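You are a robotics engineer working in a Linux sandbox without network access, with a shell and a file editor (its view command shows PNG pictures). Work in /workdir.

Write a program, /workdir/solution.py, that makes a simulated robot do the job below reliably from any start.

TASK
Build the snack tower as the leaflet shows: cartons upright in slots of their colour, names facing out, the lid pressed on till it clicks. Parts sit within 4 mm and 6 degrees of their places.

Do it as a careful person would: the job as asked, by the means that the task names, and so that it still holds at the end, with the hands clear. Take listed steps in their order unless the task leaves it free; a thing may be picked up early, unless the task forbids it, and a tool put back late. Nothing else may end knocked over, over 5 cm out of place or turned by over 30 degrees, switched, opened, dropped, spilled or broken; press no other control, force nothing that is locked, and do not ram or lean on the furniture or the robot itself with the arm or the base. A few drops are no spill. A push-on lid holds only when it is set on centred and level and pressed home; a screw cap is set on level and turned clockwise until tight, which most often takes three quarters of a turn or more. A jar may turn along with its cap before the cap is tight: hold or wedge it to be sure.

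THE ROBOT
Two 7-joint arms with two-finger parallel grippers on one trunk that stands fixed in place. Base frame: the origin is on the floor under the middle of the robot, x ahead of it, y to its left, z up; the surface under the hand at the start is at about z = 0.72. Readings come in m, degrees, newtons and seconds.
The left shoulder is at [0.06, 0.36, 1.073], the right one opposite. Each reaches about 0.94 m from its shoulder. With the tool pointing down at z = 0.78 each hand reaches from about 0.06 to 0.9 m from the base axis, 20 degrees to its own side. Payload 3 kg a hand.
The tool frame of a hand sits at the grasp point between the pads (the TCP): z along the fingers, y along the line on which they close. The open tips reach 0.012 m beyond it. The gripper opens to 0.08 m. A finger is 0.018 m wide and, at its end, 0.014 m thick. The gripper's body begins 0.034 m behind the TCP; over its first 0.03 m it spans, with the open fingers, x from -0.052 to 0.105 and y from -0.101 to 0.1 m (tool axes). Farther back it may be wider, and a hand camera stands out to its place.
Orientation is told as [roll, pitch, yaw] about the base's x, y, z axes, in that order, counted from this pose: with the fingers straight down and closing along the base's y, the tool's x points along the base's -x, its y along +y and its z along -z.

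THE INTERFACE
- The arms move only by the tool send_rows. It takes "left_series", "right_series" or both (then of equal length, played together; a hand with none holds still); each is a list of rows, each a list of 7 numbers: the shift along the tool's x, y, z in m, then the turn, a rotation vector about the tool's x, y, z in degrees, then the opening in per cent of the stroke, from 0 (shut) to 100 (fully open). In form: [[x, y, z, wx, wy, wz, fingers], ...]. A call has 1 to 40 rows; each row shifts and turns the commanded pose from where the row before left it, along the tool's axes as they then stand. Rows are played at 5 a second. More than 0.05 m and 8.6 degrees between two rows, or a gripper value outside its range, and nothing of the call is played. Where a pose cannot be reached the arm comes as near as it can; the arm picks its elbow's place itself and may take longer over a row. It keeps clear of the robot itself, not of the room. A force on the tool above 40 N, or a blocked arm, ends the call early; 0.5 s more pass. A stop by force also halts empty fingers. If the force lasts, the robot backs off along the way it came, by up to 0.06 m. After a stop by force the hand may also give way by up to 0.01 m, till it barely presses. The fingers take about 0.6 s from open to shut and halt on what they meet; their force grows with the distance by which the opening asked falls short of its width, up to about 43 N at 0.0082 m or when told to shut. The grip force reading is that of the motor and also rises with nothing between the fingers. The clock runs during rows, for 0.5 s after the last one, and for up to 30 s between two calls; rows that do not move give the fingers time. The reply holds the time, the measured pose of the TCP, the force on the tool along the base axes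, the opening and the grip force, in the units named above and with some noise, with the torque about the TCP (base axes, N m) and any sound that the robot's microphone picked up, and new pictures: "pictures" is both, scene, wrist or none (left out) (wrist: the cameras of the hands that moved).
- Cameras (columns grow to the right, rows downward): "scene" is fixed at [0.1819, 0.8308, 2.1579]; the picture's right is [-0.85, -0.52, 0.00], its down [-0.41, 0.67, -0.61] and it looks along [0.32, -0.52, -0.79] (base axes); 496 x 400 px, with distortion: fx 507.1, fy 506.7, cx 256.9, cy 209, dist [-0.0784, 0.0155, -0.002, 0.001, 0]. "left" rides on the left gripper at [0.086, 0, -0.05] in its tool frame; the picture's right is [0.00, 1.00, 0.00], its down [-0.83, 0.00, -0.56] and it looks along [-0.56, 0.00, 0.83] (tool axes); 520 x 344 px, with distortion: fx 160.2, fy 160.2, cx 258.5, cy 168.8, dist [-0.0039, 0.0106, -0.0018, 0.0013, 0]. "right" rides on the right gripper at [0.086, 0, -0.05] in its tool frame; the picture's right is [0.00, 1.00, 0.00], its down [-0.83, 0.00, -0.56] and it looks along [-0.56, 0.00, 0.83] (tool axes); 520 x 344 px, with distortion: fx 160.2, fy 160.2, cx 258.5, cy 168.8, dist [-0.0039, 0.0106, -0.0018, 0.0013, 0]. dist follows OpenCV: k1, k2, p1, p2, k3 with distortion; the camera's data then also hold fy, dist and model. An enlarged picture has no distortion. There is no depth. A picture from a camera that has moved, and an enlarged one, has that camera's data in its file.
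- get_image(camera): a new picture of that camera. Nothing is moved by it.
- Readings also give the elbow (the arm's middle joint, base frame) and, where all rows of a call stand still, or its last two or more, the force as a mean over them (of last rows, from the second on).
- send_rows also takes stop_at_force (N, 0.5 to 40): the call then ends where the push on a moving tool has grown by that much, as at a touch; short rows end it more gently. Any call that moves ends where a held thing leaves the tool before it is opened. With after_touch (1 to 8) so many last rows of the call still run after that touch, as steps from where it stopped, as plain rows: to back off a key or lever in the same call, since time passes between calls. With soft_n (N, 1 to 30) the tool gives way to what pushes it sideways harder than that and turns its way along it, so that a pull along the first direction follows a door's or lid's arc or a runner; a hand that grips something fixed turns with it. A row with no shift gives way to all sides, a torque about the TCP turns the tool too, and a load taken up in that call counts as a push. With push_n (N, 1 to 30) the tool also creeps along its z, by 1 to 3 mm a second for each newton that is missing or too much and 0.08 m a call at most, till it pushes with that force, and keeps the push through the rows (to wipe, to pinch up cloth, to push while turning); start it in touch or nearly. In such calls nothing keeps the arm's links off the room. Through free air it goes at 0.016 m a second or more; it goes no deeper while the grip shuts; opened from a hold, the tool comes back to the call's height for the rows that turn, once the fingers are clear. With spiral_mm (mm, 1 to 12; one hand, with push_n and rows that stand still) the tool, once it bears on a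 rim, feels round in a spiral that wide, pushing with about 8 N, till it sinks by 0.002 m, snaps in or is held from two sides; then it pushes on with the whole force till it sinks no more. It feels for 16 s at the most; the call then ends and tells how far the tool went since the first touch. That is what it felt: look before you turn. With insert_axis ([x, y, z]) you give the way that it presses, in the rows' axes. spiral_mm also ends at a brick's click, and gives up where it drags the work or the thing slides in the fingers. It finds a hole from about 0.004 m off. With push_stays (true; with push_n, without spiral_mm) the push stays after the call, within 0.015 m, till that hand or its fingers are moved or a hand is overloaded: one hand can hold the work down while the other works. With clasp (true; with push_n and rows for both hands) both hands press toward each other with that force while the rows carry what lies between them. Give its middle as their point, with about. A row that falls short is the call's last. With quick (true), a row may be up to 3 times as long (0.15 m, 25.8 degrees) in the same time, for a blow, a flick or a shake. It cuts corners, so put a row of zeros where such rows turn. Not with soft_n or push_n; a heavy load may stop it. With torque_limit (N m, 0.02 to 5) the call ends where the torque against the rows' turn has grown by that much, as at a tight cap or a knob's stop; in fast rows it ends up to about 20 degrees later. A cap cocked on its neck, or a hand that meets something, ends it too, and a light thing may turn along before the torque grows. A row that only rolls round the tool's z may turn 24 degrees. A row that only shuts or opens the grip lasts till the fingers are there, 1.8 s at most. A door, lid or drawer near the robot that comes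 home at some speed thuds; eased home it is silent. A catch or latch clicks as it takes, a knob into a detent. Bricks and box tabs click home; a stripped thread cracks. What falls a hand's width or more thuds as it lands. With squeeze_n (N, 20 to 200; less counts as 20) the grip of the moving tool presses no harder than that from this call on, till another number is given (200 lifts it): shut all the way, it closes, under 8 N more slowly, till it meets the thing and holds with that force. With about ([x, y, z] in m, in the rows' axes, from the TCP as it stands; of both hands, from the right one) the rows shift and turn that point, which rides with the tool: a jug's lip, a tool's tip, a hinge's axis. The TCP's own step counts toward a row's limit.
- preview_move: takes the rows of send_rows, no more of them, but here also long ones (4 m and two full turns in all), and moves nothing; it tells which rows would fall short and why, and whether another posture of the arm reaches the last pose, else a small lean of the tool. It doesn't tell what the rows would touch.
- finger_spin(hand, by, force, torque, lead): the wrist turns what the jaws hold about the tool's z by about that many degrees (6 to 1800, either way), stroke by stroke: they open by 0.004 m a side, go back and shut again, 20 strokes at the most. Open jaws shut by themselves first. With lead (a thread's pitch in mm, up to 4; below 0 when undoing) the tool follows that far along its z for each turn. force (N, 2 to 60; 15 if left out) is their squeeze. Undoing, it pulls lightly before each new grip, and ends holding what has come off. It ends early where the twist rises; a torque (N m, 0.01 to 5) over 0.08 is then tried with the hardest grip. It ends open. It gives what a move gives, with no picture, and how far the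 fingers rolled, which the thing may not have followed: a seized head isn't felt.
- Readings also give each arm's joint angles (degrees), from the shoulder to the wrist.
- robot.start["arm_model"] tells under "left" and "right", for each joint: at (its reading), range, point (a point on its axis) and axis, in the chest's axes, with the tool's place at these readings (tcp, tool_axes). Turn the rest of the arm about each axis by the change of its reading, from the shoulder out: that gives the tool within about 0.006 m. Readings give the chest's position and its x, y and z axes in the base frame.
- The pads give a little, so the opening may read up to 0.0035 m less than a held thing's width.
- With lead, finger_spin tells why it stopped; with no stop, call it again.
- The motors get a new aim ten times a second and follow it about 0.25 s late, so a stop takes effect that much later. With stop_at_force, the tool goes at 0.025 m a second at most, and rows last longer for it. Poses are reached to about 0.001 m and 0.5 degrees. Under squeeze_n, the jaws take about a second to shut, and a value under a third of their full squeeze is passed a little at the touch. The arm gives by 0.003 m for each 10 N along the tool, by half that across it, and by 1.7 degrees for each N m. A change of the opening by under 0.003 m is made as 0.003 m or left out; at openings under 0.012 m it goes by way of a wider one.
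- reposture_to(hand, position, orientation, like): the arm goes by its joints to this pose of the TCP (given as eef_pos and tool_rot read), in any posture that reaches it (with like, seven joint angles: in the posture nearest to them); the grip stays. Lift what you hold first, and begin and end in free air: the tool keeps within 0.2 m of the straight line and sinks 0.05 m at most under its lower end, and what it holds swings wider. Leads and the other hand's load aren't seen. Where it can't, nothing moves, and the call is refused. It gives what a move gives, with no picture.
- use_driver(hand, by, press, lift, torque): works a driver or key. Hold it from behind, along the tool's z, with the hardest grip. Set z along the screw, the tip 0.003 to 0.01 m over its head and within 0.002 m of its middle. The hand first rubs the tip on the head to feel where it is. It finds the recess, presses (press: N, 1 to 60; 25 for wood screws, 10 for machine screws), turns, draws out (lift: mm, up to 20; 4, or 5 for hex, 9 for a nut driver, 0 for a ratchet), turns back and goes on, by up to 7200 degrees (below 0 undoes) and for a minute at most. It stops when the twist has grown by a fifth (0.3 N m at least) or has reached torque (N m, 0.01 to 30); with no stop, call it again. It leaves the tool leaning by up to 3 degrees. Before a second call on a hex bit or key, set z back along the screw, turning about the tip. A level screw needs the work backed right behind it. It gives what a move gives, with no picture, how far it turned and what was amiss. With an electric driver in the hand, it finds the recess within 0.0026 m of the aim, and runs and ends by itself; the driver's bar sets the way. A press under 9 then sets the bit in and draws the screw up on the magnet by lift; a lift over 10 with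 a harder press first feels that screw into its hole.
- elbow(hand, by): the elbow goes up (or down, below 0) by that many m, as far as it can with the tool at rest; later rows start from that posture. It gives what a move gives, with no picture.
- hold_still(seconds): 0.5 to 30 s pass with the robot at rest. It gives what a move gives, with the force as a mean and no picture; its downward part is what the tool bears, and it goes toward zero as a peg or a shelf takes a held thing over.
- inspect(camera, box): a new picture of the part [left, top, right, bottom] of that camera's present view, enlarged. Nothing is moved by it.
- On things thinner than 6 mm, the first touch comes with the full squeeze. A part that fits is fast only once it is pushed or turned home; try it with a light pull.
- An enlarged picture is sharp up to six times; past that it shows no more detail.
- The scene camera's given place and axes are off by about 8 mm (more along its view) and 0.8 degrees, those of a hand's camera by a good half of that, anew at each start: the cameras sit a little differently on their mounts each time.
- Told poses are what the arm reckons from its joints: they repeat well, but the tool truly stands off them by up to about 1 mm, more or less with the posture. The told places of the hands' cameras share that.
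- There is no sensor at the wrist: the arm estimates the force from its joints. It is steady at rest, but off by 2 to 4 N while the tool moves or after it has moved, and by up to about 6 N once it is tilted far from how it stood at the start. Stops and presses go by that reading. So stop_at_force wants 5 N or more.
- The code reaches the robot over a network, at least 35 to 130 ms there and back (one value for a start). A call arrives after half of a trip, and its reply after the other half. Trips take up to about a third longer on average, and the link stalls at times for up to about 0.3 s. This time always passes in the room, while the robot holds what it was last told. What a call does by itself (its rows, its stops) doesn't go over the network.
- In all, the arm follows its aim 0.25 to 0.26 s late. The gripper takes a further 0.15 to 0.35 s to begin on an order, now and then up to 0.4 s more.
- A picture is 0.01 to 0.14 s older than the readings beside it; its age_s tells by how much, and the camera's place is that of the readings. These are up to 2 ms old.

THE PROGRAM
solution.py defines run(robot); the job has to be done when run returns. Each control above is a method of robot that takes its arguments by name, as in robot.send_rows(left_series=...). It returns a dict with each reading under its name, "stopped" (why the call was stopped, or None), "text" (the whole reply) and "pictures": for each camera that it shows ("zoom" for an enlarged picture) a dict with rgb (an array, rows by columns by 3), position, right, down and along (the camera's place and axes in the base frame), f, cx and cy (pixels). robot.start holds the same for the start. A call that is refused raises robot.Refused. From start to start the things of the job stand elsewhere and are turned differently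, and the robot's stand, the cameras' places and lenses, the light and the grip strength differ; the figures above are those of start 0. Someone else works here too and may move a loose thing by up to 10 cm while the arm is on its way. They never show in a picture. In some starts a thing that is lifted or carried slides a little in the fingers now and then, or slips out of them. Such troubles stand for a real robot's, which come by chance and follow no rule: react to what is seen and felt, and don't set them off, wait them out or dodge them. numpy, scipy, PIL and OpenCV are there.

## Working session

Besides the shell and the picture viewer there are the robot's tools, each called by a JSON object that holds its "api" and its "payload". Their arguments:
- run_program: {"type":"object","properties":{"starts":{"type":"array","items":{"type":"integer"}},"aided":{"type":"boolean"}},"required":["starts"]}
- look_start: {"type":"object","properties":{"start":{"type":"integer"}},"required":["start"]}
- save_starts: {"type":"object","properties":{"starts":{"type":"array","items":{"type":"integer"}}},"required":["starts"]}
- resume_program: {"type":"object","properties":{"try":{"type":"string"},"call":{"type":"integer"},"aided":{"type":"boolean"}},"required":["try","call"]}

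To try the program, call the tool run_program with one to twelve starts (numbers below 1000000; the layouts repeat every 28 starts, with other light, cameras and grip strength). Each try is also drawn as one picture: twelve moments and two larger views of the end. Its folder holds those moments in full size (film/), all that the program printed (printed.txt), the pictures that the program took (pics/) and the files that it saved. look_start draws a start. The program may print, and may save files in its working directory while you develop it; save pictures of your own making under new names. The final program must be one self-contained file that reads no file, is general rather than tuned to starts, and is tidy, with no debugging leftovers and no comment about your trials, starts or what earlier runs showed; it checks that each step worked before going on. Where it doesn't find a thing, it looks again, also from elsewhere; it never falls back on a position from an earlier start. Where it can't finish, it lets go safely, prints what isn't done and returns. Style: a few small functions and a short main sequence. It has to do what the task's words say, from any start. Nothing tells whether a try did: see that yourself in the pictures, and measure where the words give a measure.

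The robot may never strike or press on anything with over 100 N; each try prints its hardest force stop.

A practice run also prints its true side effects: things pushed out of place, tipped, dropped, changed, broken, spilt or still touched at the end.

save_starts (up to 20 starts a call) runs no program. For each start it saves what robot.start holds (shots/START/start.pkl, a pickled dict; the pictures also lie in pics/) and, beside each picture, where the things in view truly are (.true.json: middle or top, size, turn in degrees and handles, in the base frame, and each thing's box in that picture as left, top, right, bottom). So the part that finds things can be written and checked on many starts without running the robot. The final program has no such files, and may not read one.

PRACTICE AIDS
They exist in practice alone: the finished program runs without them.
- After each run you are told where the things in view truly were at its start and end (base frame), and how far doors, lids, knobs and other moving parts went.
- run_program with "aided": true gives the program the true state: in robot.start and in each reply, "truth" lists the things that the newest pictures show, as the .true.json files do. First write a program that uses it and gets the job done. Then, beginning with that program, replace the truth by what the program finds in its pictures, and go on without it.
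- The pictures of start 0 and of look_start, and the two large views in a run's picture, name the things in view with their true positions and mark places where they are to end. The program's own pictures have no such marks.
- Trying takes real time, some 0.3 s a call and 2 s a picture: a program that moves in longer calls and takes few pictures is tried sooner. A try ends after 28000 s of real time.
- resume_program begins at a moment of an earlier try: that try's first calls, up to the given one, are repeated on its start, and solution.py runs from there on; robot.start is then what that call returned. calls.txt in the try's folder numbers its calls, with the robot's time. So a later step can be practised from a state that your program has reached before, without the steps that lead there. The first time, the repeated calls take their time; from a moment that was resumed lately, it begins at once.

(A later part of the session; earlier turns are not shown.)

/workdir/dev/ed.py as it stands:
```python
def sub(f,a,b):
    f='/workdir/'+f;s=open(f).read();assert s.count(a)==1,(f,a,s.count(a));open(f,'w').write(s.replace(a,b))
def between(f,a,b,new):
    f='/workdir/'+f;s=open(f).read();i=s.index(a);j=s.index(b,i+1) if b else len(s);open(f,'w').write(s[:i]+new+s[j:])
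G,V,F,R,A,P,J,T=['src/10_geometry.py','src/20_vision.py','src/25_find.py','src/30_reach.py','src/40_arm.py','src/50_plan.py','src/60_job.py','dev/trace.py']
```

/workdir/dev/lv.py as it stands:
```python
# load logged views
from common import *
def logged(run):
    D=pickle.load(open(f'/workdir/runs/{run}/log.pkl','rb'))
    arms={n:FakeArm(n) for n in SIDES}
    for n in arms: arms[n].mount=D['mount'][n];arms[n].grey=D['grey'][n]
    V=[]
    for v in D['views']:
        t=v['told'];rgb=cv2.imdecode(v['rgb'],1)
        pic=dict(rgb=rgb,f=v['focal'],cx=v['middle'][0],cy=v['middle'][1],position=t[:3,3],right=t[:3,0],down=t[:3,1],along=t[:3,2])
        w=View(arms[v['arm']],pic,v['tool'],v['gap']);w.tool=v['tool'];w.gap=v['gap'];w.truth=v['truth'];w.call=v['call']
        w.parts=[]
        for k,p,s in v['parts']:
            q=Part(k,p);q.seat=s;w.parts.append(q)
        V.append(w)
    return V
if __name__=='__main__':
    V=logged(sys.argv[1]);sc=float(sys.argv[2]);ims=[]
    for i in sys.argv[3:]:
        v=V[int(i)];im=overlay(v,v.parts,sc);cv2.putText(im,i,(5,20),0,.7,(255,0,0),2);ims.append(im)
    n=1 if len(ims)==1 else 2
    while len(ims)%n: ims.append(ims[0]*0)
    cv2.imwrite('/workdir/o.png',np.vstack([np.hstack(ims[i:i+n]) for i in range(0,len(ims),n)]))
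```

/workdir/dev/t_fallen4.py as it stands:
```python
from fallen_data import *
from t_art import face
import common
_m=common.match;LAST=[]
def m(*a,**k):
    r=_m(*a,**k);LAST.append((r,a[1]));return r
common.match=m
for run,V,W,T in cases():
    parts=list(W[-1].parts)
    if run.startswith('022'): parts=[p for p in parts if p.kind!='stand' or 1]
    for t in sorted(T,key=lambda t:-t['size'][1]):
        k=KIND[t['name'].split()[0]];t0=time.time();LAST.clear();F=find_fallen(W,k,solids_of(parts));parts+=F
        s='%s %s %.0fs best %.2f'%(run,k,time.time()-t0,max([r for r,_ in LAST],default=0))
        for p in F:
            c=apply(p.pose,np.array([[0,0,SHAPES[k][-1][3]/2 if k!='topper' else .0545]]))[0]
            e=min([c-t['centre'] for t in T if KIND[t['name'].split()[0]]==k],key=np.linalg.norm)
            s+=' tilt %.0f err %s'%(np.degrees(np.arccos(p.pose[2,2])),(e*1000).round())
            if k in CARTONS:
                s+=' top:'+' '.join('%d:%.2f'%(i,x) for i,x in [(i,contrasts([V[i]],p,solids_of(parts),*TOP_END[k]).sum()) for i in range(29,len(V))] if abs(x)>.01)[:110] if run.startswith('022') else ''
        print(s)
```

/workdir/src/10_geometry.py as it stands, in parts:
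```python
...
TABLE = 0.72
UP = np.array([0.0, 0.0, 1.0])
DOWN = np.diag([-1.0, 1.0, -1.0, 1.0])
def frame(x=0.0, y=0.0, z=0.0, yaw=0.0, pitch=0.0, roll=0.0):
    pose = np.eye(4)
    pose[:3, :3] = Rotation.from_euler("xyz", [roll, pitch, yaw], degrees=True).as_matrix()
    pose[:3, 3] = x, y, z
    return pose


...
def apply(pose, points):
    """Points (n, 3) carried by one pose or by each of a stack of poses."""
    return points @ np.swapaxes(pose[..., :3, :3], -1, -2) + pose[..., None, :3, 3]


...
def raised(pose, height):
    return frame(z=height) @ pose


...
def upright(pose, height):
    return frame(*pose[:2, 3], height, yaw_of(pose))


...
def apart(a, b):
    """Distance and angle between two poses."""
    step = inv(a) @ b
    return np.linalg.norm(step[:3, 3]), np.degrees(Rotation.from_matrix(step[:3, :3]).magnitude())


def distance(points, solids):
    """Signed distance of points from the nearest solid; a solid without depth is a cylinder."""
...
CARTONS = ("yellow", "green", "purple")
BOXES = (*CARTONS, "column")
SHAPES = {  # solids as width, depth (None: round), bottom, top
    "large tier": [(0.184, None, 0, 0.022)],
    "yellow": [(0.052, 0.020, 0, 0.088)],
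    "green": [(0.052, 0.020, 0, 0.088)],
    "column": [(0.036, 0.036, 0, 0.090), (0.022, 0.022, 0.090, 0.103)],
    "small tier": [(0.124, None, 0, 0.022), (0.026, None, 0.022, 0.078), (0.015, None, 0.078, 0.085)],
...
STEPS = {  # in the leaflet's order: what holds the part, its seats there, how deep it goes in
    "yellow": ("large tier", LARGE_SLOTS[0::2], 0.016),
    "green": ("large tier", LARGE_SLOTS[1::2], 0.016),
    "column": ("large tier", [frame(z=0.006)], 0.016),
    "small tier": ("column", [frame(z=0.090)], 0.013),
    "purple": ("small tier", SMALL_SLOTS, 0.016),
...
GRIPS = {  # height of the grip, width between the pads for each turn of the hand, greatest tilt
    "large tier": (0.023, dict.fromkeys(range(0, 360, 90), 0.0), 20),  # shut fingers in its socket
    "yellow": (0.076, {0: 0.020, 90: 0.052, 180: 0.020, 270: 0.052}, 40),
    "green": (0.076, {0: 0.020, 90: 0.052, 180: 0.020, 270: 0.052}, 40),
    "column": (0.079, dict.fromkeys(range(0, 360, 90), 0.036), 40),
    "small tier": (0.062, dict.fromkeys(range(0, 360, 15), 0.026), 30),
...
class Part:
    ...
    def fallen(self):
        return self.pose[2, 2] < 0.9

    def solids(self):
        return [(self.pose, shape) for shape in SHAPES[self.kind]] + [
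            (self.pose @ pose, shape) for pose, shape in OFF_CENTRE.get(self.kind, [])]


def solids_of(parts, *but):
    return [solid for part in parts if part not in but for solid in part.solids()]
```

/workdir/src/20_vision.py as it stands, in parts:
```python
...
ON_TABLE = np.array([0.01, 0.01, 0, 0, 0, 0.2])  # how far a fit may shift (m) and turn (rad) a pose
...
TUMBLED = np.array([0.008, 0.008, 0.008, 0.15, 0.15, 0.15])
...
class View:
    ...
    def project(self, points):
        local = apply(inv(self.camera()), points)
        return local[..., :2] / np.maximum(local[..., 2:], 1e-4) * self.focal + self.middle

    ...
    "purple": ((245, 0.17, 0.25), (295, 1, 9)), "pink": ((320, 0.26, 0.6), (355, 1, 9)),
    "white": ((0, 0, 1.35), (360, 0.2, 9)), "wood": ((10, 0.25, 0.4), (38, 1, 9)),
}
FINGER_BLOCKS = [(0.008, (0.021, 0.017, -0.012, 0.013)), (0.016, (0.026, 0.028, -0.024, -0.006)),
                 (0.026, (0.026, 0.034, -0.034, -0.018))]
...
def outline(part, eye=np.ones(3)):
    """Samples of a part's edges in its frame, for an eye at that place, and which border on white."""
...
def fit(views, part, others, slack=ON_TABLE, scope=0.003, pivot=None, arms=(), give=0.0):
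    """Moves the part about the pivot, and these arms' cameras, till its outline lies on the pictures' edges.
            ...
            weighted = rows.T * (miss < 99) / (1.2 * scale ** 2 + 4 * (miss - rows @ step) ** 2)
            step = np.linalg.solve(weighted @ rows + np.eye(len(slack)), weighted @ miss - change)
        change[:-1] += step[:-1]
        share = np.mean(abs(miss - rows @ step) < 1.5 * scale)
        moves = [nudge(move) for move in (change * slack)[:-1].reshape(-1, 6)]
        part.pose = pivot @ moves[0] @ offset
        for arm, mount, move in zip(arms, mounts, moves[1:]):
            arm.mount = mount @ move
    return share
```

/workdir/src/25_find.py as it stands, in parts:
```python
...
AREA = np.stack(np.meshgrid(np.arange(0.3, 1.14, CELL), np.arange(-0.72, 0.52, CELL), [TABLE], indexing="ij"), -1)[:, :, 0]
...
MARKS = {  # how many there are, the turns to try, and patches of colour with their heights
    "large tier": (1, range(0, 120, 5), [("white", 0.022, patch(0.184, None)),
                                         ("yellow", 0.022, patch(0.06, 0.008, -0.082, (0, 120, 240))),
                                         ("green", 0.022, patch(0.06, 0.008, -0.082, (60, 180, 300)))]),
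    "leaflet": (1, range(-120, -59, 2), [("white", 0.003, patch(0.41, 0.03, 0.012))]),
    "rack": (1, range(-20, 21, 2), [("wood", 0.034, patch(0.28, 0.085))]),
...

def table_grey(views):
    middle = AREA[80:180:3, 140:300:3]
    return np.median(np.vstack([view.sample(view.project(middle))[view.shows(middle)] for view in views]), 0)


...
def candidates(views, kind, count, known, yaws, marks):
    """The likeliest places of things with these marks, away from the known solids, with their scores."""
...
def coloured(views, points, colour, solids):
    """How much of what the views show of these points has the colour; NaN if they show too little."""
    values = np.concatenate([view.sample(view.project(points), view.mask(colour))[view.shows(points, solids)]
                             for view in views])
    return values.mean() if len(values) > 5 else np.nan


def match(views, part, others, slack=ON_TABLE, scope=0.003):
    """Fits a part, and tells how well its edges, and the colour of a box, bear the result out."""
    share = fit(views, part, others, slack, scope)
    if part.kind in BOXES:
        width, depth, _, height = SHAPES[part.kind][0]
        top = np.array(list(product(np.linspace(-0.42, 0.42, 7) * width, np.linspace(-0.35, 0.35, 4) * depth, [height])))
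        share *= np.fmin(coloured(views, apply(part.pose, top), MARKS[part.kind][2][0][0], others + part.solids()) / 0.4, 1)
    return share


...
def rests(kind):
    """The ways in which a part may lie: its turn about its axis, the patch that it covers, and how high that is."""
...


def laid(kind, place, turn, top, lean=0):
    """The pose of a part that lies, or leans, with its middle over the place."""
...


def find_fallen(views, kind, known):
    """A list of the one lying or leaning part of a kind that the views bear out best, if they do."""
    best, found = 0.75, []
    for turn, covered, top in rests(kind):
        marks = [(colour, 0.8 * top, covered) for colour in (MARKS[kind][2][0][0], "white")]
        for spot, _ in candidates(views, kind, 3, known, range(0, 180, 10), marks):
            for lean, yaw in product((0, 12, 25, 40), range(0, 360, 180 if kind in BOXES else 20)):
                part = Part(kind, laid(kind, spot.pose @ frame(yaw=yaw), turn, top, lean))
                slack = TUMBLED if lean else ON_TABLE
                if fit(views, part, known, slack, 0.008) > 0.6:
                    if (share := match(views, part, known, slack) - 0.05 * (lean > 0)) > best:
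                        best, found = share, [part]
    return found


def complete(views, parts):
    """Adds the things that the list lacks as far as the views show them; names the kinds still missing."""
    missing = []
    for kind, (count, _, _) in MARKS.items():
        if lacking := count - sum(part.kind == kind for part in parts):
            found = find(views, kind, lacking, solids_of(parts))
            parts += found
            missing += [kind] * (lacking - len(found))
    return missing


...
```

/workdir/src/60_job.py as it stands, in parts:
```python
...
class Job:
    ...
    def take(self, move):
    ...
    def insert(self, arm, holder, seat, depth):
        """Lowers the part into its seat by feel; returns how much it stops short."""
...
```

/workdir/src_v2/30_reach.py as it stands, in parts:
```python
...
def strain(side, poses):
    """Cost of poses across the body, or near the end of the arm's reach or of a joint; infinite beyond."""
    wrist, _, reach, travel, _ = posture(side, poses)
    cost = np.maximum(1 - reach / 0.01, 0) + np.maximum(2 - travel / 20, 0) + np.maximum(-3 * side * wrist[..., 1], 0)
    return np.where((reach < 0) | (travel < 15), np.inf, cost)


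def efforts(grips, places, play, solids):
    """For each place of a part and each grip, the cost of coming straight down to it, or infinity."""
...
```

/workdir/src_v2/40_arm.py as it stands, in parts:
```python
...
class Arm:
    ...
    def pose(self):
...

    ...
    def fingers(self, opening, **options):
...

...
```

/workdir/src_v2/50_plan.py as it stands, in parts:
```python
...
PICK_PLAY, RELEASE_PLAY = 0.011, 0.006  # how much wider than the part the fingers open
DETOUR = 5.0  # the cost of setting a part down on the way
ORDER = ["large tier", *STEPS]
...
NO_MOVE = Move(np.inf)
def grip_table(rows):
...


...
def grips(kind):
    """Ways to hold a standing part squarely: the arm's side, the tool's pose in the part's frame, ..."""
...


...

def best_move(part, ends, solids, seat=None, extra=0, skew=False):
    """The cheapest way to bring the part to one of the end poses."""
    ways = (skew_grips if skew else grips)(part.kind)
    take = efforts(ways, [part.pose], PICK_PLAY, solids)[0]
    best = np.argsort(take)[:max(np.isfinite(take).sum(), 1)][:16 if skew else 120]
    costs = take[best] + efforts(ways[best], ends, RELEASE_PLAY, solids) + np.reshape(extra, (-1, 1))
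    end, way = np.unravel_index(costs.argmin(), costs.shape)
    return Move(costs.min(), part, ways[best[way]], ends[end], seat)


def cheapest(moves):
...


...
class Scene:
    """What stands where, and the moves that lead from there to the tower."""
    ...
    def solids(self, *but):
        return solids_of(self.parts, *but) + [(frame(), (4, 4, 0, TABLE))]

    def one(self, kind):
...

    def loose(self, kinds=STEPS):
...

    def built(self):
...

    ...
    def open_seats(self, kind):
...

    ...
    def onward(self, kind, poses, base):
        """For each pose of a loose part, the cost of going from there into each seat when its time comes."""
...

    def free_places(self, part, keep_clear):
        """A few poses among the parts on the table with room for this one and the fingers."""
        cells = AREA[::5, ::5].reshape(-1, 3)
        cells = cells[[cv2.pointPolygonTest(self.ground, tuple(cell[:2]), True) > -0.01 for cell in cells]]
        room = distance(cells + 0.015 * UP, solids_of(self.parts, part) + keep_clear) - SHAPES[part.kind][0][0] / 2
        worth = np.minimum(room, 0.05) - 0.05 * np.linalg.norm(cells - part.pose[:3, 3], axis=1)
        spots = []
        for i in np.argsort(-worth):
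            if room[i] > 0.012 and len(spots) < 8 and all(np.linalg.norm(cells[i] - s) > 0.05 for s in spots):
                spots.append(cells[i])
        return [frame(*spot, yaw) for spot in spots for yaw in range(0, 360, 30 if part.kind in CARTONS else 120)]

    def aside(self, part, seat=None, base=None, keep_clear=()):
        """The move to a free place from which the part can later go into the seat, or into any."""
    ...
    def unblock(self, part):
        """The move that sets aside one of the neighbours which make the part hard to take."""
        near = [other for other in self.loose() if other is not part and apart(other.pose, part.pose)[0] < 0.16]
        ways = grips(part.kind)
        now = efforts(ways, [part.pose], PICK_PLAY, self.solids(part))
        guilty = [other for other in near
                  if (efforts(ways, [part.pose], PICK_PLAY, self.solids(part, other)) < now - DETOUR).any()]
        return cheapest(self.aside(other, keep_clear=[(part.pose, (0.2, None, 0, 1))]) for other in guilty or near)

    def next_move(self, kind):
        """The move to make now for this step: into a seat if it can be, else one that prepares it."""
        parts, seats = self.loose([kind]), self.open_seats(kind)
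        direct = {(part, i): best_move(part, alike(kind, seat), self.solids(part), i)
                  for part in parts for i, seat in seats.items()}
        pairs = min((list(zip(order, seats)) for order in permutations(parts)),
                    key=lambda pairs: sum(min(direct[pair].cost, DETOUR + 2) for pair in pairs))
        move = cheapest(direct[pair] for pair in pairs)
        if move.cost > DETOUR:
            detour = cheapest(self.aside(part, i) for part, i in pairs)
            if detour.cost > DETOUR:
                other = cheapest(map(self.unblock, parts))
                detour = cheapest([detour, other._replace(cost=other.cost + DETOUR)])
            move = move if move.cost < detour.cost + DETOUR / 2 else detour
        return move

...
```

```bash
cd /workdir && export OMP_NUM_THREADS=1 && python3 - <<'E'
import sys;sys.path.insert(0,'dev')
from ed import *
between(F,'''        top = np.array(list(product(np.linspace(-0.42''','''    return share


def find(''','''        levels, least = ((0.1, 0.35, 0.65, 0.9), 0.2) if part.fallen() else ([1], 0.4)
        points = np.array(list(product(np.linspace(-0.42, 0.42, 7), np.linspace(-0.35, 0.35, 4), levels)))
        share *= np.fmin(coloured(views, apply(part.pose, points * [width, depth, height]), colour_of(part.kind), others) / least, 1)
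''')
sub(F,'''def table_grey(''','''def colour_of(kind):
    return MARKS[kind][2][0][0]


def table_grey(''')
sub(F,'(MARKS[kind][2][0][0], "white")','(colour_of(kind), "white", "vivid")')
sub(V,'''"wood": ((10, 0.25, 0.4), (38, 1, 9)),
''','''"wood": ((10, 0.25, 0.4), (38, 1, 9)),
    "vivid": ((0, 0.15, 0), (360, 1, 9)),
''')
E
cd dev; sed -i 's/^_m=common.match.*/_m=common.match;LAST=[];_c=common.coloured;CL=[]\ndef c(*a):\n    r=_c(*a);CL.append(r);return r\ncommon.coloured=c/; s/LAST.append((r,a\[1\]))/LAST.append((r,CL[-1] if CL else 0))/; s/max(\[r for r,_ in LAST\],default=0))/0)+str(np.round(max(LAST,default=0),2))/' t_fallen4.py; python3 t_fallen4.py
```

```text
022_start0 column 13s best 0.00[0.89 0.95] tilt 90 err [-1. -1.  0.]
022_start0 green 10s best 0.00[0.71 0.71]
022_start0 purple 10s best 0.00[0.68 0.17]
022_start0 topper 54s best 0.00[0.67 0.18]
022_start3 column 14s best 0.00[0.93 0.8 ] tilt 90 err [-0.  0.  0.]
022_start3 green 12s best 0.00[0.96 0.67] tilt 90 err [ 0. -0.  0.] top:29:-0.80 30:-0.80 31:-0.38 33:-0.17 37:-0.29
022_start3 yellow 12s best 0.00[0.94 0.66] tilt 90 err [ 0. -0.  0.] top:29:-0.77 31:-0.80 32:-0.80 33:-0.80 37:-0.80 39:-0.24
022_start3 purple 13s best 0.00[0.96 0.2 ] tilt 90 err [-0. -1. -1.] top:29:-0.02 37:-0.80 38:-0.80
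022_start3 purple 12s best 0.00[0.91 0.75] tilt 90 err [ 0. -0.  0.] top:35:-0.80 36:-0.80 37:-0.80
022_start3 topper 58s best 0.00[0.76 0.61]
022_start12 column 16s best 0.00[0.68 0.49]
022_start12 yellow 13s best 0.00[0.77 0.61] tilt 90 err [-18.  17.  -9.] top:39:0.39
022_start12 green 14s best 0.00[0.92 0.28] tilt 80 err [ 1.  1. -0.] top:31:0.80 32:0.80 35:0.80
022_start12 purple 13s best 0.00[0.97 0.22] tilt 90 err [-1.  1.  0.] top:33:-0.08 37:0.80 38:0.80 39:0.05
022_start12 purple 14s best 0.00[0.72 0.16]
022_start12 purple 14s best 0.00[0.72 0.16]
022_start10 yellow 12s best 0.00[0.94 0.87] tilt 90 err [ 1. -0.  0.] top:29:-0.80 30:-0.76
025_start32 yellow 12s best 0.00[0.86 0.94] tilt 90 err [-0.  0.  0.]
021_start29 purple 12s best 0.00[0.26 0.05]
```

```bash
cd /workdir && export OMP_NUM_THREADS=1 && python3 - <<'E'
import sys;sys.path.insert(0,'dev')
from ed import *
between(F,'''        levels, least =''','''    return share


def find(''','''        plain = product(np.linspace(-0.42, 0.42, 7), np.linspace(-0.35, 0.35, 4), [1])
        if part.fallen():
            plain = product(np.linspace(-0.5, 0.5, 6), (-0.2, 0.2), np.linspace(0, 1, 8))
        points = apply(part.pose, np.array(list(plain)) * [width, depth, height])
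        share *= np.fmin(coloured(views, points, colour_of(part.kind), others + part.solids()) / (0.2 if part.fallen() else 0.4), 1)
''')
sub(F,'fit(views, part, known, slack, 0.008) > 0.6','fit(views, part, known, slack, 0.01, raised(spot.pose, top)) > 0.55')
E
cd dev; python3 t_fallen4.py
```

```text
022_start0 column 14s best 0.00[0.89 0.89] tilt 90 err [-1. -1. -0.]
022_start0 green 12s best 0.00[0.71 0.42]
022_start0 purple 11s best 0.00[0.77 0.32] tilt 90 err [-1. -1.  0.] top:33:-0.47 34:-0.42
022_start0 topper 60s best 0.00[0.67 0.24]
022_start3 column 16s best 0.00[0.93 0.75] tilt 90 err [-0.  0. -0.]
022_start3 green 14s best 0.00[0.96 0.54] tilt 90 err [ 0. -0.  0.] top:29:-0.80 30:-0.80 31:-0.38 33:-0.17 37:-0.29
022_start3 yellow 13s best 0.00[0.94 0.61] tilt 90 err [ 0. -0.  0.] top:29:-0.77 31:-0.80 32:-0.80 33:-0.80 37:-0.80 39:-0.24
022_start3 purple 15s best 0.00[0.96 0.34] tilt 90 err [-0. -0.  0.] top:37:-0.46 38:-0.49 39:-0.07
022_start3 purple 14s best 0.00[0.91 0.83] tilt 90 err [ 0. -0. -0.] top:35:-0.80 36:-0.80 37:-0.80
022_start3 topper 64s best 0.00[0.74 0.48]
022_start12 column 18s best 0.00[0.83 0.84] tilt 90 err [-10.   9.  -0.]
022_start12 yellow 16s best 0.00[0.87 0.45] tilt 90 err [ 617. -318.    7.] top:
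022_start12 green 16s best 0.00[0.93 0.78] tilt 80 err [ 1.  1. -0.] top:31:0.80 32:0.80 35:0.80
022_start12 purple 15s best 0.00[0.97 0.44] tilt 90 err [-1.  1.  0.] top:33:-0.08 37:0.80 38:0.80 39:0.05
022_start12 purple 15s best 0.00[0.92 0.43] tilt 90 err [-1.  2.  0.] top:39:0.80 40:0.80
022_start12 purple 15s best 0.00[0.68 0.34]
022_start10 yellow 14s best 0.00[0.94 0.91] tilt 90 err [ 1. -0.  0.] top:29:-0.80 30:-0.76
025_start32 yellow 14s best 0.00[0.86 0.88] tilt 90 err [-0.  0.  0.]
021_start29 purple 13s best 0.00[0.94 0.2 ] tilt 90 err [0. 0. 0.]
```

```bash
cd /workdir && export OMP_NUM_THREADS=1 && python3 - <<'E'
import sys;sys.path.insert(0,'dev')
from ed import *
sub(F,'product((0, 12, 25, 40), range(0, 360, 180 if kind in BOXES else 20)):','product((0, 15, 35), (-10, 0, 10, 170, 180, 190) if kind in BOXES else range(0, 360, 20)):')
sub(F,'best, found = 0.75, []','best, found = 0.72 if kind in BOXES else 0.5, []')
E
cd dev; python3 t_fallen4.py | cut -c1-90 & python3 - <<'E'
from lv import *
V=logged('022_start12');ims=[]
for i in (21,22,23,24):
    v=V[i];u=v.project(np.array([[1.104,-.552,.74]]))[0];im=np.uint8(v.rgb[...,::-1]).copy();cv2.circle(im,tuple(int(x) for x in u),14,(0,0,255),1);ims.append(im)
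cv2.imwrite('/workdir/o.png',np.vstack([np.hstack(ims[:2]),np.hstack(ims[2:])]))
E
wait
```

```text
022_start0 column 31s best 0.00[0.89 0.89] tilt 90 err [-1. -1. -0.]
022_start0 green 24s best 0.00[0.88 0.72] tilt 52 err [ 0. -1. -1.] top:29:0.80 30:0.80 31
022_start0 purple 23s best 0.00[0.91 0.64] tilt 90 err [-1. -1.  0.] top:33:-0.47 34:-0.45
022_start0 topper 53s best 0.00[0.65 0.  ] tilt 90 err [ 284. -247.  -69.]
022_start3 column 34s best 0.00[0.93 0.75] tilt 90 err [-0.  0. -0.]
022_start3 green 27s best 0.00[0.96 0.54] tilt 90 err [ 0. -0.  0.] top:29:-0.80 30:-0.80 
022_start3 yellow 24s best 0.00[0.94 0.61] tilt 90 err [ 0. -0.  0.] top:29:-0.77 31:-0.80
022_start3 purple 29s best 0.00[0.96 0.34] tilt 90 err [-0. -0.  0.] top:37:-0.46 38:-0.49
022_start3 purple 28s best 0.00[0.91 0.83] tilt 90 err [ 0. -0. -0.] top:35:-0.80 36:-0.80
022_start3 topper 46s best 0.00[0.74 0.49] tilt 71 err [-328.  301.  -17.]
022_start12 column 35s best 0.00[0.83 0.84] tilt 90 err [-10.   9.  -0.]
022_start12 yellow 29s best 0.00[0.92 0.53] tilt 90 err [ 614. -311.    7.] top:
022_start12 green 32s best 0.00[0.92 0.78] tilt 80 err [ 1.  1. -0.] top:31:0.80 32:0.80 3
022_start12 purple 29s best 0.00[0.97 0.44] tilt 90 err [-1.  1.  0.] top:33:-0.08 37:0.80
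022_start12 purple 28s best 0.00[0.92 0.43] tilt 90 err [-1.  2.  0.] top:39:0.80 40:0.80
022_start12 purple 28s best 0.00[0.74 0.21] tilt 90 err [-12. -17.   0.] top:31:0.80 35:0.
022_start10 yellow 24s best 0.00[0.94 0.91] tilt 90 err [ 1. -0.  0.] top:29:-0.80 30:-0.7
025_start32 yellow 24s best 0.00[0.87 0.88] tilt 90 err [-0.  0.  0.]
021_start29 purple 23s best 0.00[0.93 0.21] tilt 90 err [0. 0. 0.]
```

View /workdir/o.png

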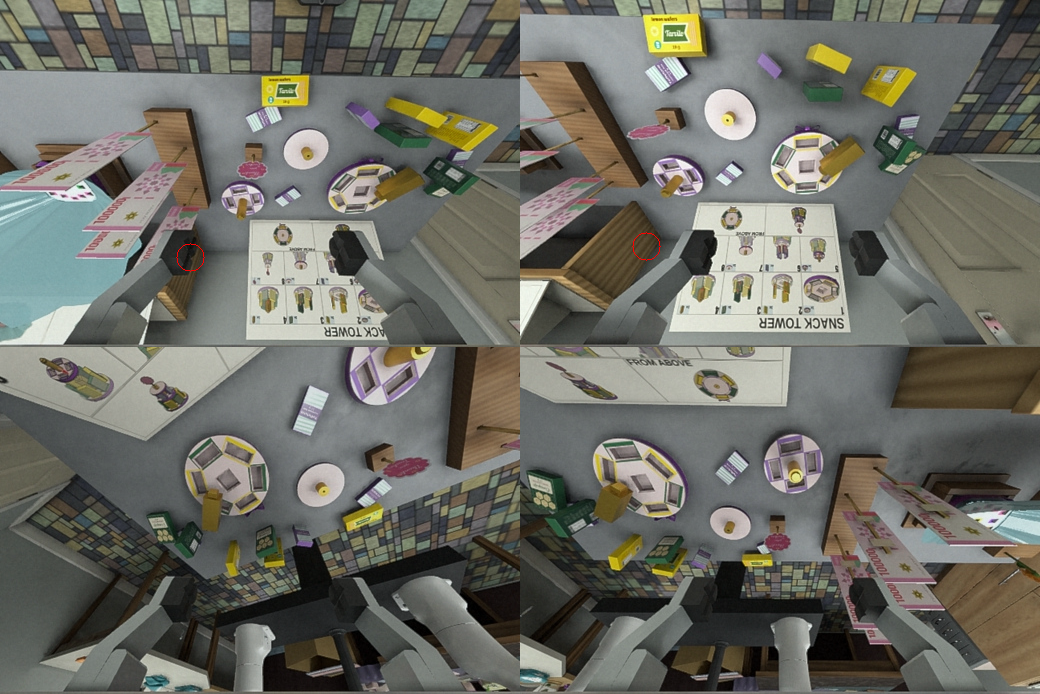

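```bash
cd /workdir && export OMP_NUM_THREADS=1 && python3 - <<'E'
import sys;sys.path.insert(0,'dev')
from ed import *
between(F,'def find_fallen(','def complete(','''def find_fallen(views, kind, known, ground):
    """A list of the one lying or leaning part of a kind, on or near the ground, that the views bear out best."""
    best, found = 0.72 if kind in BOXES else 0.5, []
    yaws = (-10, 0, 10, 170, 180, 190) if kind in BOXES else range(0, 360, 20)
    for turn, covered, top in rests(kind):
        marks = [(colour, 0.8 * top, covered) for colour in [colour_of(kind)] + ["white", "vivid"] * (kind in BOXES)]
        spots = [spot.pose for spot, score in candidates(views, kind, 6, known, range(0, 180, 10), marks)
                 if score > 0.05 and cv2.pointPolygonTest(ground, tuple(spot.pose[:2, 3]), True) > -0.12]
        for spot, lean, yaw in product(spots[:3], (0, 15, 35), yaws):
            part, slack = Part(kind, laid(kind, spot @ frame(yaw=yaw), turn, top, lean)), TUMBLED if lean else ON_TABLE
            if fit(views, part, known, slack, 0.01, raised(spot, top)) > 0.75 * best:
                if (share := match(views, part, known, slack) - 0.05 * (lean > 0)) > best:
                    best, found = share, [part]
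    return found


''')
sub(R,'''    cost = np.maximum(1 - reach / 0.01, 0) + np.maximum(2 - travel / 20, 0) + np.maximum(-3 * side * wrist[..., 1], 0)
''','''    cost = sum(np.maximum(excess, 0) for excess in (1 - reach / 0.01, 2 - travel / 20, -3 * side * wrist[..., 1],
                                                    5.5 + 10 * poses[..., 2, 2]))
''')
sub(R,'"""Cost of poses across the body, or near the end of the arm\'s reach or of a joint; infinite beyond."""','"""Cost of poses near the end of the reach or of a joint, across the body or far tilted; infinite if beyond."""')
sub(P,'''def best_move(''','''@cache
def lying_grips(kind):
    """Ways to take a fallen part: from above, or leaning over its top end, with the fingertips near the table."""
    width, depth, _, _ = SHAPES[kind][0]
    if kind == "topper":
        return grip_table([(frame(z=0.037, yaw=turn) @ frame(x=0.0103 * side, pitch=90 * side) @ DOWN, width, 0)
                           for turn in (90, 270) for side in (-1, 1)])
    return grip_table([(frame(z=GRIPS[kind][0] - 0.025 * (tilt == 90), yaw=turn)
                        @ frame(x=side * max(0.0165 - across / 2, 0), pitch=side * tilt) @ DOWN, between, 0)
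                       for turn, (between, across) in zip(range(0, 360, 90), [(depth, width), (width, depth)] * 2)
                       for side in (-1, 1) for tilt in (35, 45, 55, 65, 90)])


def grips_for(part, skew=False):
    return (lying_grips if part.fallen() else skew_grips if skew else grips)(part.kind)


def best_move(''')
sub(P,'ways = (skew_grips if skew else grips)(part.kind)','ways = grips_for(part, skew)')
sub(P,'''        ways = grips(part.kind)
        now =''','''        ways = grips_for(part)
        now =''')
sub(P,'[(frame(), (4, 4, 0, TABLE))]','[(frame(), (4, 4, 0, TABLE - 0.002))]')
sub(P,'range(0, 360, 30 if part.kind in CARTONS else 120)]','range(0, 360, 30 if part.kind in CARTONS or part.fallen() else 120)]')
E
cat dev/plan_test.py | head -30; cd dev; cat > t_standup.py <<'E'
from lv import *
rng=np.random.default_rng(int(sys.argv[1]));R=[]
for run in sys.argv[2:]:
    V=logged(run);scenes=[v.parts for v in V if v.parts];g=Scene(scenes[0]).ground
    for n in range(8):
        parts=[copy(p) for p in scenes[rng.integers(len(scenes)*2//3)]];sc=Scene(parts);sc.ground=g
        L=[p for p in sc.loose(BOXES) if abs(p.pose[2,3]-TABLE)<1e-3]
        if not L: continue
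        p=L[rng.integers(len(L))];home=p.pose[:2,3].copy()
        for _ in range(50):
            turn,_,top=rests(p.kind)[int(rng.random()<.3)]
            p.pose=laid(p.kind,frame(*(home+rng.normal(0,.04,2)),TABLE,rng.uniform(0,360)),turn+180*rng.integers(2),top)
            if distance(apply(p.pose,outline(p)[0][:,0]),solids_of(parts,p)).min()>.001: break
        t=time.time();m=sc.aside(p);take=efforts(lying_grips(p.kind),[p.pose],PICK_PLAY,sc.solids(p))[0]
        tl=np.degrees(np.arccos(-lying_grips(p.kind).hold[:,2,2]))
        print(run[4:],p.kind,turn,p.pose[:2,3].round(2),'top dir %4.0f'%np.degrees(np.arctan2(p.pose[1,2],p.pose[0,2])),'cost %.1f'%m.cost,'tilt %.0f'%np.degrees(np.arccos(-m.grip.hold[2,2])) if m.grip is not None else '','| lean pick %.1f vertical pick %.1f'%(take[tl<80].min(),take[tl>80].min()),'%.0fs'%(time.time()-t))
E
(python3 t_standup.py 1 025_start28 025_start30 025_start31 & python3 t_standup.py 2 025_start33 025_start36 025_start39 > /tmp/b.txt; wait; cat /tmp/b.txt)
```

```text
exec(open('/workdir/dev/common.py').read())
W=pickle.load(open('dev/worlds.pkl','rb'))
def say(m):
    t=np.degrees(np.arccos(-m.grip.hold[2,2]));sk=wrap(yaw_of(m.grip.hold@DOWN),90) if m.part.kind in CARTONS else 0
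    return '%s%s%s:%s%.0f%s/%.1f'%(m.part.kind[0],'>' if m.seat is not None else '-ASIDE',m.seat if m.seat is not None else '','l' if m.grip.side>0 else 'r',t,'s%.0f'%sk if abs(sk)>3 else '',m.cost)
def sim(parts):
    t=time.time();sc=Scene(parts);o=[];tier=sc.one('large tier')
    m,hit=sc.tier_move()
    o.append('x%.3f y%.3f yaw%.0f now %.1f'%(*tier.pose[:2,3],yaw_of(tier.pose),sc.hardship(tier.pose)))
    if m.part:
        o.append('DRAG %s %.0f c%.1f then %.1f'%(((m.end-tier.pose)[:2,3]*1000).round(),wrap(yaw_of(m.end)-yaw_of(tier.pose)),m.cost,sc.hardship(m.end)))
        for p in hit:
            a=sc.aside(p,None,m.end,keep_clear=tier.solids())
            if a.cost==np.inf: o.append('FAIL hit');break
            p.pose=a.end;o.append(say(a))
        tier.pose=m.end
    o.append('(%.0fs)'%(time.time()-t))
    for k in STEPS:
        for n in range(12):
            if not sc.open_seats(k): break
            m=sc.rescue(k)
            if m: o.append('RESCUE')
            m=m or sc.next_move(k)
            if m.cost==np.inf: return o+['FAIL',k]
            m.part.pose,m.part.seat=m.end,m.seat
            if m.seat is None or m.cost>2.5: o.append(say(m))
        else: return o+['FAIL LOOP',k]
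    return o+['(%.0fs)'%(time.time()-t)]
if __name__=='__main__':
  for s in map(int,sys.argv[1:]):
start28 purple 0 [0.58 0.16] top dir   22 cost inf tilt 90 | lean pick inf vertical pick 1.5 0s
start28 green 0 [0.86 0.11] top dir -179 cost 5.0 tilt 65 | lean pick 3.1 vertical pick inf 0s
start28 purple 0 [ 0.55 -0.29] top dir   73 cost 5.0 tilt 65 | lean pick 1.4 vertical pick 2.4 0s
start28 green 90 [0.64 0.14] top dir   11 cost 5.4 tilt 65 | lean pick 2.3 vertical pick 0.3 0s
start28 purple 0 [0.5  0.11] top dir  105 cost inf tilt 90 | lean pick 1.9 vertical pick 1.7 0s
start28 purple 0 [ 0.63 -0.31] top dir  134 cost inf tilt 35 | lean pick inf vertical pick inf 0s
start28 purple 0 [ 0.6  -0.24] top dir  100 cost 3.1 tilt 45 | lean pick 1.4 vertical pick inf 0s
start28 green 0 [0.8  0.08] top dir    4 cost inf tilt 35 | lean pick inf vertical pick inf 0s
start30 purple 0 [ 0.77 -0.03] top dir  -37 cost inf tilt 35 | lean pick inf vertical pick inf 0s
start30 purple 0 [0.49 0.06] top dir  -21 cost 1.8 tilt 45 | lean pick 1.4 vertical pick inf 0s
start30 column 90 [0.85 0.26] top dir -160 cost 9.6 tilt 90 | lean pick inf vertical pick 0.7 0s
start30 purple 90 [ 0.68 -0.27] top dir -152 cost inf tilt 35 | lean pick inf vertical pick inf 0s
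start30 purple 90 [ 0.56 -0.03] top dir   45 cost inf tilt 65 | lean pick 1.6 vertical pick inf 0s
start30 yellow 90 [0.57 0.22] top dir    4 cost 0.8 tilt 45 | lean pick 0.8 vertical pick inf 0s
start30 purple 90 [0.58 0.02] top dir  171 cost inf tilt 90 | lean pick inf vertical pick 1.1 0s
start30 column 0 [0.79 0.24] top dir   33 cost 8.8 tilt 90 | lean pick inf vertical pick 0.7 0s
start31 purple 90 [ 0.71 -0.23] top dir    2 cost inf tilt 35 | lean pick inf vertical pick inf 0s
start31 purple 0 [ 0.82 -0.32] top dir   45 cost inf tilt 35 | lean pick inf vertical pick inf 0s
start31 green 0 [0.65 0.24] top dir  -50 cost 1.5 tilt 55 | lean pick 1.4 vertical pick 1.6 0s
start31 yellow 0 [0.52 0.16] top dir  -62 cost inf tilt 35 | lean pick inf vertical pick inf 0s
start31 purple 90 [ 0.71 -0.24] top dir   16 cost inf tilt 35 | lean pick inf vertical pick inf 0s
start31 purple 0 [ 0.66 -0.5 ] top dir   55 cost 3.1 tilt 35 | lean pick 2.7 vertical pick inf 0s
start31 purple 90 [ 0.7  -0.21] top dir  -99 cost 6.5 tilt 55 | lean pick 2.4 vertical pick inf 0s
start31 purple 0 [ 0.8  -0.26] top dir -111 cost inf tilt 65 | lean pick 1.6 vertical pick inf 0s
start33 purple 90 [ 0.75 -0.29] top dir  126 cost 1.8 tilt 45 | lean pick 0.9 vertical pick 0.7 0s
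start33 purple 0 [ 0.46 -0.36] top dir  -23 cost inf tilt 35 | lean pick inf vertical pick inf 0s
start33 green 0 [0.71 0.22] top dir   25 cost inf tilt 90 | lean pick inf vertical pick 1.1 0s
start33 purple 0 [0.5  0.06] top dir  -17 cost inf tilt 90 | lean pick 3.0 vertical pick 1.7 0s
start33 purple 0 [ 0.53 -0.4 ] top dir   56 cost inf tilt 35 | lean pick inf vertical pick inf 0s
start33 purple 0 [ 0.52 -0.28] top dir  131 cost 6.9 tilt 55 | lean pick 2.6 vertical pick 1.7 0s
start33 purple 90 [ 0.55 -0.25] top dir   74 cost 6.3 tilt 65 | lean pick 2.5 vertical pick 1.4 0s
start33 purple 0 [ 0.54 -0.37] top dir  123 cost inf tilt 35 | lean pick inf vertical pick inf 0s
start36 purple 90 [ 0.67 -0.45] top dir  -54 cost inf tilt 35 | lean pick inf vertical pick inf 0s
start36 purple 0 [0.62 0.18] top dir -180 cost 4.2 tilt 45 | lean pick 2.3 vertical pick 1.5 0s
start36 green 0 [ 0.54 -0.16] top dir   -8 cost 3.0 tilt 45 | lean pick 1.4 vertical pick 1.5 0s
start36 purple 0 [ 0.69 -0.46] top dir -104 cost inf tilt 35 | lean pick inf vertical pick inf 0s
start36 purple 0 [0.53 0.21] top dir  -23 cost inf tilt 90 | lean pick inf vertical pick 1.5 0s
start36 green 0 [0.91 0.05] top dir -164 cost inf tilt 35 | lean pick inf vertical pick inf 0s
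start36 purple 0 [ 0.64 -0.4 ] top dir  133 cost inf tilt 90 | lean pick inf vertical pick 3.4 0s
start36 green 0 [0.7  0.04] top dir  107 cost inf tilt 35 | lean pick inf vertical pick inf 0s
start39 purple 0 [0.57 0.05] top dir  111 cost 2.5 tilt 45 | lean pick 1.7 vertical pick inf 0s
start39 purple 90 [0.55 0.03] top dir  -52 cost inf tilt 35 | lean pick inf vertical pick inf 0s
start39 yellow 0 [ 0.49 -0.07] top dir   78 cost inf tilt 35 | lean pick inf vertical pick inf 0s
start39 purple 0 [ 0.63 -0.02] top dir -129 cost inf tilt 35 | lean pick inf vertical pick inf 0s
start39 purple 90 [ 0.67 -0.06] top dir  162 cost inf tilt 35 | lean pick inf vertical pick inf 0s
start39 column 0 [0.72 0.31] top dir   38 cost 9.8 tilt 90 | lean pick inf vertical pick 0.8 0s
start39 purple 0 [ 0.61 -0.04] top dir  131 cost inf tilt 35 | lean pick inf vertical pick inf 0s
start39 green 0 [0.53 0.23] top dir    5 cost inf tilt 90 | lean pick inf vertical pick 2.2 0s
```

```bash
cd /workdir && export OMP_NUM_THREADS=1 && python3 - <<'E'
import sys;sys.path.insert(0,'dev')
from ed import *
between(P,'    def free_places(','    def next_move(','''    def free_places(self, part, keep_clear, radius):
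        """A few poses among the parts on the table with room for this one and the fingers."""
        cells = AREA[::5, ::5].reshape(-1, 3)
        cells = cells[[cv2.pointPolygonTest(self.ground, tuple(cell[:2]), True) > -0.01 for cell in cells]]
        room = distance(cells + 0.015 * UP, solids_of(self.parts, part) + keep_clear) - radius
        worth = np.minimum(room, 0.05) - 0.05 * np.linalg.norm(cells - part.pose[:3, 3], axis=1)
        spots = []
        for i in np.argsort(-worth):
            if room[i] > 0.012 and len(spots) < 12 and all(np.linalg.norm(cells[i] - s) > 0.05 for s in spots):
                spots.append(cells[i])
        return [frame(*spot, yaw) for spot in spots for yaw in range(0, 360, 30 if part.kind in BOXES else 120)]

    def aside(self, part, seat=None, base=None, keep_clear=()):
        """The move to a free place from which the part can later go into the seat, or into any."""
        base = self.one("large tier").pose if base is None else base
        ends = self.free_places(part, [(base, (0.24, None, 0, 1)), *keep_clear], SHAPES[part.kind][0][0] / 2)
        if not ends or part.kind == "topper":
            return NO_MOVE
        later = np.minimum(self.onward(part.kind, ends, base), 2 * DETOUR)
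        later = later.mean(1) / 2 if seat is None else later[:, seat]
        return cheapest(best_move(part, ends, self.solids(part), None, later, skew)
                        for skew in {False, part.kind in BOXES})

    def turn_round(self, part):
        """The move that lays a fallen box down where it is easier to stand up."""
        places, ways, solids = self.free_places(part, [], 0.045), grips_for(part), self.solids(part)
        ends = [laid(part.kind, place, turn + flip, top) for place in places
                for turn, _, top in rests(part.kind) for flip in (0, 180)]
        if not ends:
            return NO_MOVE
        later = efforts(ways, ends, PICK_PLAY, solids) + efforts(ways, places, PICK_PLAY, solids).min(0)
        return best_move(part, ends, solids, None, later.min(1))

    def unblock(self, part):
        """The move that sets a neighbour aside, to free that grip of the part which the fewest of them hinder."""
        near = [other for other in self.loose(ORDER[:-1]) if other is not part and apart(other.pose, part.pose)[0] < 0.25]
        costs = np.array([efforts(grips_for(part), [part.pose], PICK_PLAY, self.solids(part, *near) + extra)[0]
                          for extra in [[], *map(Part.solids, near)]])
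        guilty = costs[1:] > costs[0] + 3
        way = np.where(guilty.any(0), costs[0] + DETOUR * guilty.sum(0), np.inf).argmin()
        move = cheapest(self.aside(other, keep_clear=[(upright(part.pose @ grips_for(part).hold[way], TABLE), (0.24, None, 0, 1))])
                        for other, hinders in zip(near, guilty[:, way]) if hinders and other.read >= other.fallen())
        return move._replace(cost=move.cost + DETOUR)

    def stand_up(self, part):
        """The move to make now for a fallen box."""
        move = self.aside(part)
        if move.cost > 2 * DETOUR:
            turn = self.turn_round(part)
            move = cheapest([move, turn._replace(cost=turn.cost + DETOUR)])
        return move if move.cost < 4 * DETOUR else cheapest([move, self.unblock(part)])

''')
sub(P,'''                other = cheapest(map(self.unblock, parts))
                detour = cheapest([detour, other._replace(cost=other.cost + DETOUR)])
''','''                detour = cheapest([detour, *map(self.unblock, parts)])
''')
sub(P,' if hinders and other.read >= other.fallen())',' if hinders)')
sub(P,'for tilt in (35, 45, 55, 65, 90)])','for tilt in (35, 45, 55, 65, 90, 115)])')
sub(P,'0.025 * (tilt == 90)','0.025 * (tilt >= 90)')
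E
cd dev; cat > t_standup.py <<'E'
from lv import *
rng=np.random.default_rng(int(sys.argv[1]));R=[]
for run in sys.argv[2:]:
    V=logged(run);scenes=[v.parts for v in V if v.parts];g=Scene(scenes[0]).ground
    for n in range(7):
        parts=[copy(p) for p in scenes[rng.integers(len(scenes)*4//5)]];sc=Scene(parts);sc.ground=g
        if any(p.seat is None and p.pose[2,3]>TABLE+.01 for p in sc.loose(ORDER[:-1])):
            q=next(p for p in sc.loose(ORDER[:-1]) if p.pose[2,3]>TABLE+.01);q.pose=next(p for s in scenes[::-1] for p,o in zip(s,parts) if o is q and abs(p.pose[2,3]-TABLE)<1e-3 and p.kind==q.kind).pose
        k=next(k for k in STEPS if sc.open_seats(k))
        if k not in BOXES: continue
        p=sc.next_move(k).part
        if p.kind not in BOXES: continue
        home=p.pose[:2,3].copy()
        for _ in range(50):
            turn,_,top=rests(p.kind)[int(rng.random()<.3)]
            p.pose=laid(p.kind,frame(*(home+rng.normal(0,.035,2)),TABLE,rng.uniform(0,360)),turn+180*rng.integers(2),top)
            if distance(apply(p.pose,outline(p)[0][:,0]),solids_of(parts,p)).min()>.001: break
        t=time.time();s='%s n%d %s %d %s top %4.0f:'%(run[9:],len(sc.built()),p.kind,turn,p.pose[:2,3].round(2),np.degrees(np.arctan2(p.pose[1,2],p.pose[0,2])))
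        for i in range(7):
            m=sc.stand_up(p)
            if m.cost==np.inf: s+=' FAIL';break
            m.part.pose=m.end;s+=' %s%s/%.0f/%.1f'%('' if m.part is p else m.part.kind[0]+'-','lay' if m.part.fallen() else 'up',np.degrees(np.arccos(-m.grip.hold[2,2])),m.cost)
            if not p.fallen(): break
        else: s+=' LOOP'
        print(s,'%.0fs'%(time.time()-t))
E
(python3 t_standup.py 1 025_start28 025_start30 025_start31 025_start40 & python3 t_standup.py 2 025_start33 025_start36 025_start39 025_start41 > /tmp/b.txt; wait; cat /tmp/b.txt)
```

```text
28 n5 green 0 [0.67 0.09] top   22: lay/90/8.7 up/45/1.5 1s
28 n10 purple 0 [ 0.63 -0.33] top  -80: FAIL 1s
28 n10 purple 0 [ 0.56 -0.39] top   19: lay/90/9.9 up/45/1.7 1s
28 n1 yellow 90 [0.52 0.02] top    4: y-up/10/5.3 lay/115/6.8 up/45/0.8 1s
28 n1 yellow 90 [0.63 0.13] top -104: c-up/10/5.4 up/55/0.9 1s
28 n1 yellow 0 [0.57 0.1 ] top -101: c-up/0/5.2 up/55/2.9 1s
28 n5 green 90 [0.69 0.11] top  131: lay/115/5.0 up/35/0.1 1s
30 n9 purple 0 [ 0.48 -0.  ] top    4: up/65/4.8 0s
30 n10 purple 0 [0.48 0.12] top  -37: up/45/1.8 0s
30 n10 purple 0 [0.55 0.08] top -161: lay/115/9.2 up/45/1.8 1s
30 n2 yellow 90 [0.78 0.38] top -134: lay/115/7.9 up/45/0.0 1s
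30 n5 green 90 [0.67 0.31] top  169: lay/115/5.0 up/35/0.2 1s
30 n10 purple 90 [0.53 0.12] top -160: lay/115/7.1 up/45/1.1 1s
30 n12 purple 90 [0.58 0.04] top   62: lay/115/7.0 up/45/1.1 1s
31 n7 column 0 [ 0.59 -0.17] top  -14: lay/115/8.8 up/45/0.9 1s
31 n10 purple 90 [ 0.81 -0.34] top   45: lay/115/7.8 up/45/1.3 1s
31 n9 purple 90 [ 0.8  -0.36] top  138: p-up/0/5.4 up/65/6.0 1s
31 n5 green 0 [0.69 0.11] top -138: up/55/1.5 0s
31 n7 column 0 [ 0.61 -0.16] top  -19: FAIL 1s
31 n12 purple 90 [ 0.73 -0.41] top    3: lay/90/6.7 up/45/1.0 1s
31 n9 purple 0 [ 0.73 -0.28] top   62: p-up/0/5.4 lay/90/9.5 up/45/2.3 2s
40 n7 column 0 [0.8  0.11] top  125: up/55/1.9 0s
40 n11 purple 0 [ 0.52 -0.15] top   86: up/45/2.0 0s
40 n2 yellow 90 [ 0.45 -0.05] top   51: g-up/10/5.6 up/45/0.1 1s
40 n2 yellow 0 [0.51 0.06] top -111: p-up/10/5.9 up/55/1.7 1s
40 n12 purple 0 [0.62 0.17] top  141: up/45/3.4 0s
40 n7 column 0 [0.76 0.11] top   88: up/45/0.9 0s
33 n11 purple 0 [0.56 0.13] top    9: lay/90/9.1 up/45/1.7 2s
33 n4 green 90 [0.71 0.15] top   62: up/45/0.1 0s
33 n2 yellow 0 [0.43 0.09] top  -23: lay/115/13.3 up/55/4.6 1s
33 n4 green 0 [0.71 0.21] top   25: lay/90/11.4 up/55/3.8 1s
33 n11 purple 0 [0.55 0.13] top  -52: lay/90/9.7 up/45/1.7 1s
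33 n12 purple 0 [ 0.58 -0.38] top  142: FAIL 1s
36 n6 green 0 [0.87 0.04] top   68: FAIL 1s
36 n7 column 0 [0.73 0.12] top  -54: lay/90/7.4 up/45/0.9 1s
36 n1 yellow 0 [0.57 0.08] top -149: up/45/3.0 0s
36 n5 green 90 [0.65 0.09] top  -83: up/55/2.2 0s
36 n12 purple 90 [ 0.72 -0.5 ] top   71: FAIL 1s
36 n4 green 90 [ 0.6  -0.19] top   98: up/35/2.2 0s
36 n1 yellow 90 [0.51 0.01] top   19: lay/90/6.2 up/55/0.6 1s
39 n7 column 90 [0.8  0.35] top  -69: lay/90/7.4 up/55/0.9 1s
39 n2 yellow 0 [0.74 0.18] top -160: g-up/10/5.7 FAIL 1s
39 n11 purple 0 [ 0.55 -0.26] top  -99: FAIL 1s
39 n4 green 0 [0.72 0.18] top   14: lay/90/10.5 up/55/1.8 1s
39 n1 yellow 90 [ 0.73 -0.18] top  -16: FAIL 0s
39 n2 yellow 90 [0.73 0.2 ] top  161: lay/90/8.0 up/55/1.4 0s
39 n7 column 0 [0.82 0.27] top  159: up/90/8.8 0s
41 n3 yellow 90 [0.55 0.12] top  115: up/55/1.8 0s
41 n1 yellow 0 [0.61 0.26] top    6: lay/90/10.0 up/45/1.7 1s
41 n2 yellow 90 [0.64 0.13] top  -85: lay/90/7.2 up/55/0.5 1s
41 n10 purple 0 [ 0.77 -0.26] top  167: lay/90/9.0 up/45/1.8 1s
41 n2 yellow 90 [0.75 0.09] top  162: lay/65/7.4 up/55/0.9 1s
41 n3 yellow 0 [0.51 0.08] top   79: lay/90/10.3 up/45/2.0 1s
41 n4 green 90 [0.61 0.22] top -162: up/55/1.7 0s
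```

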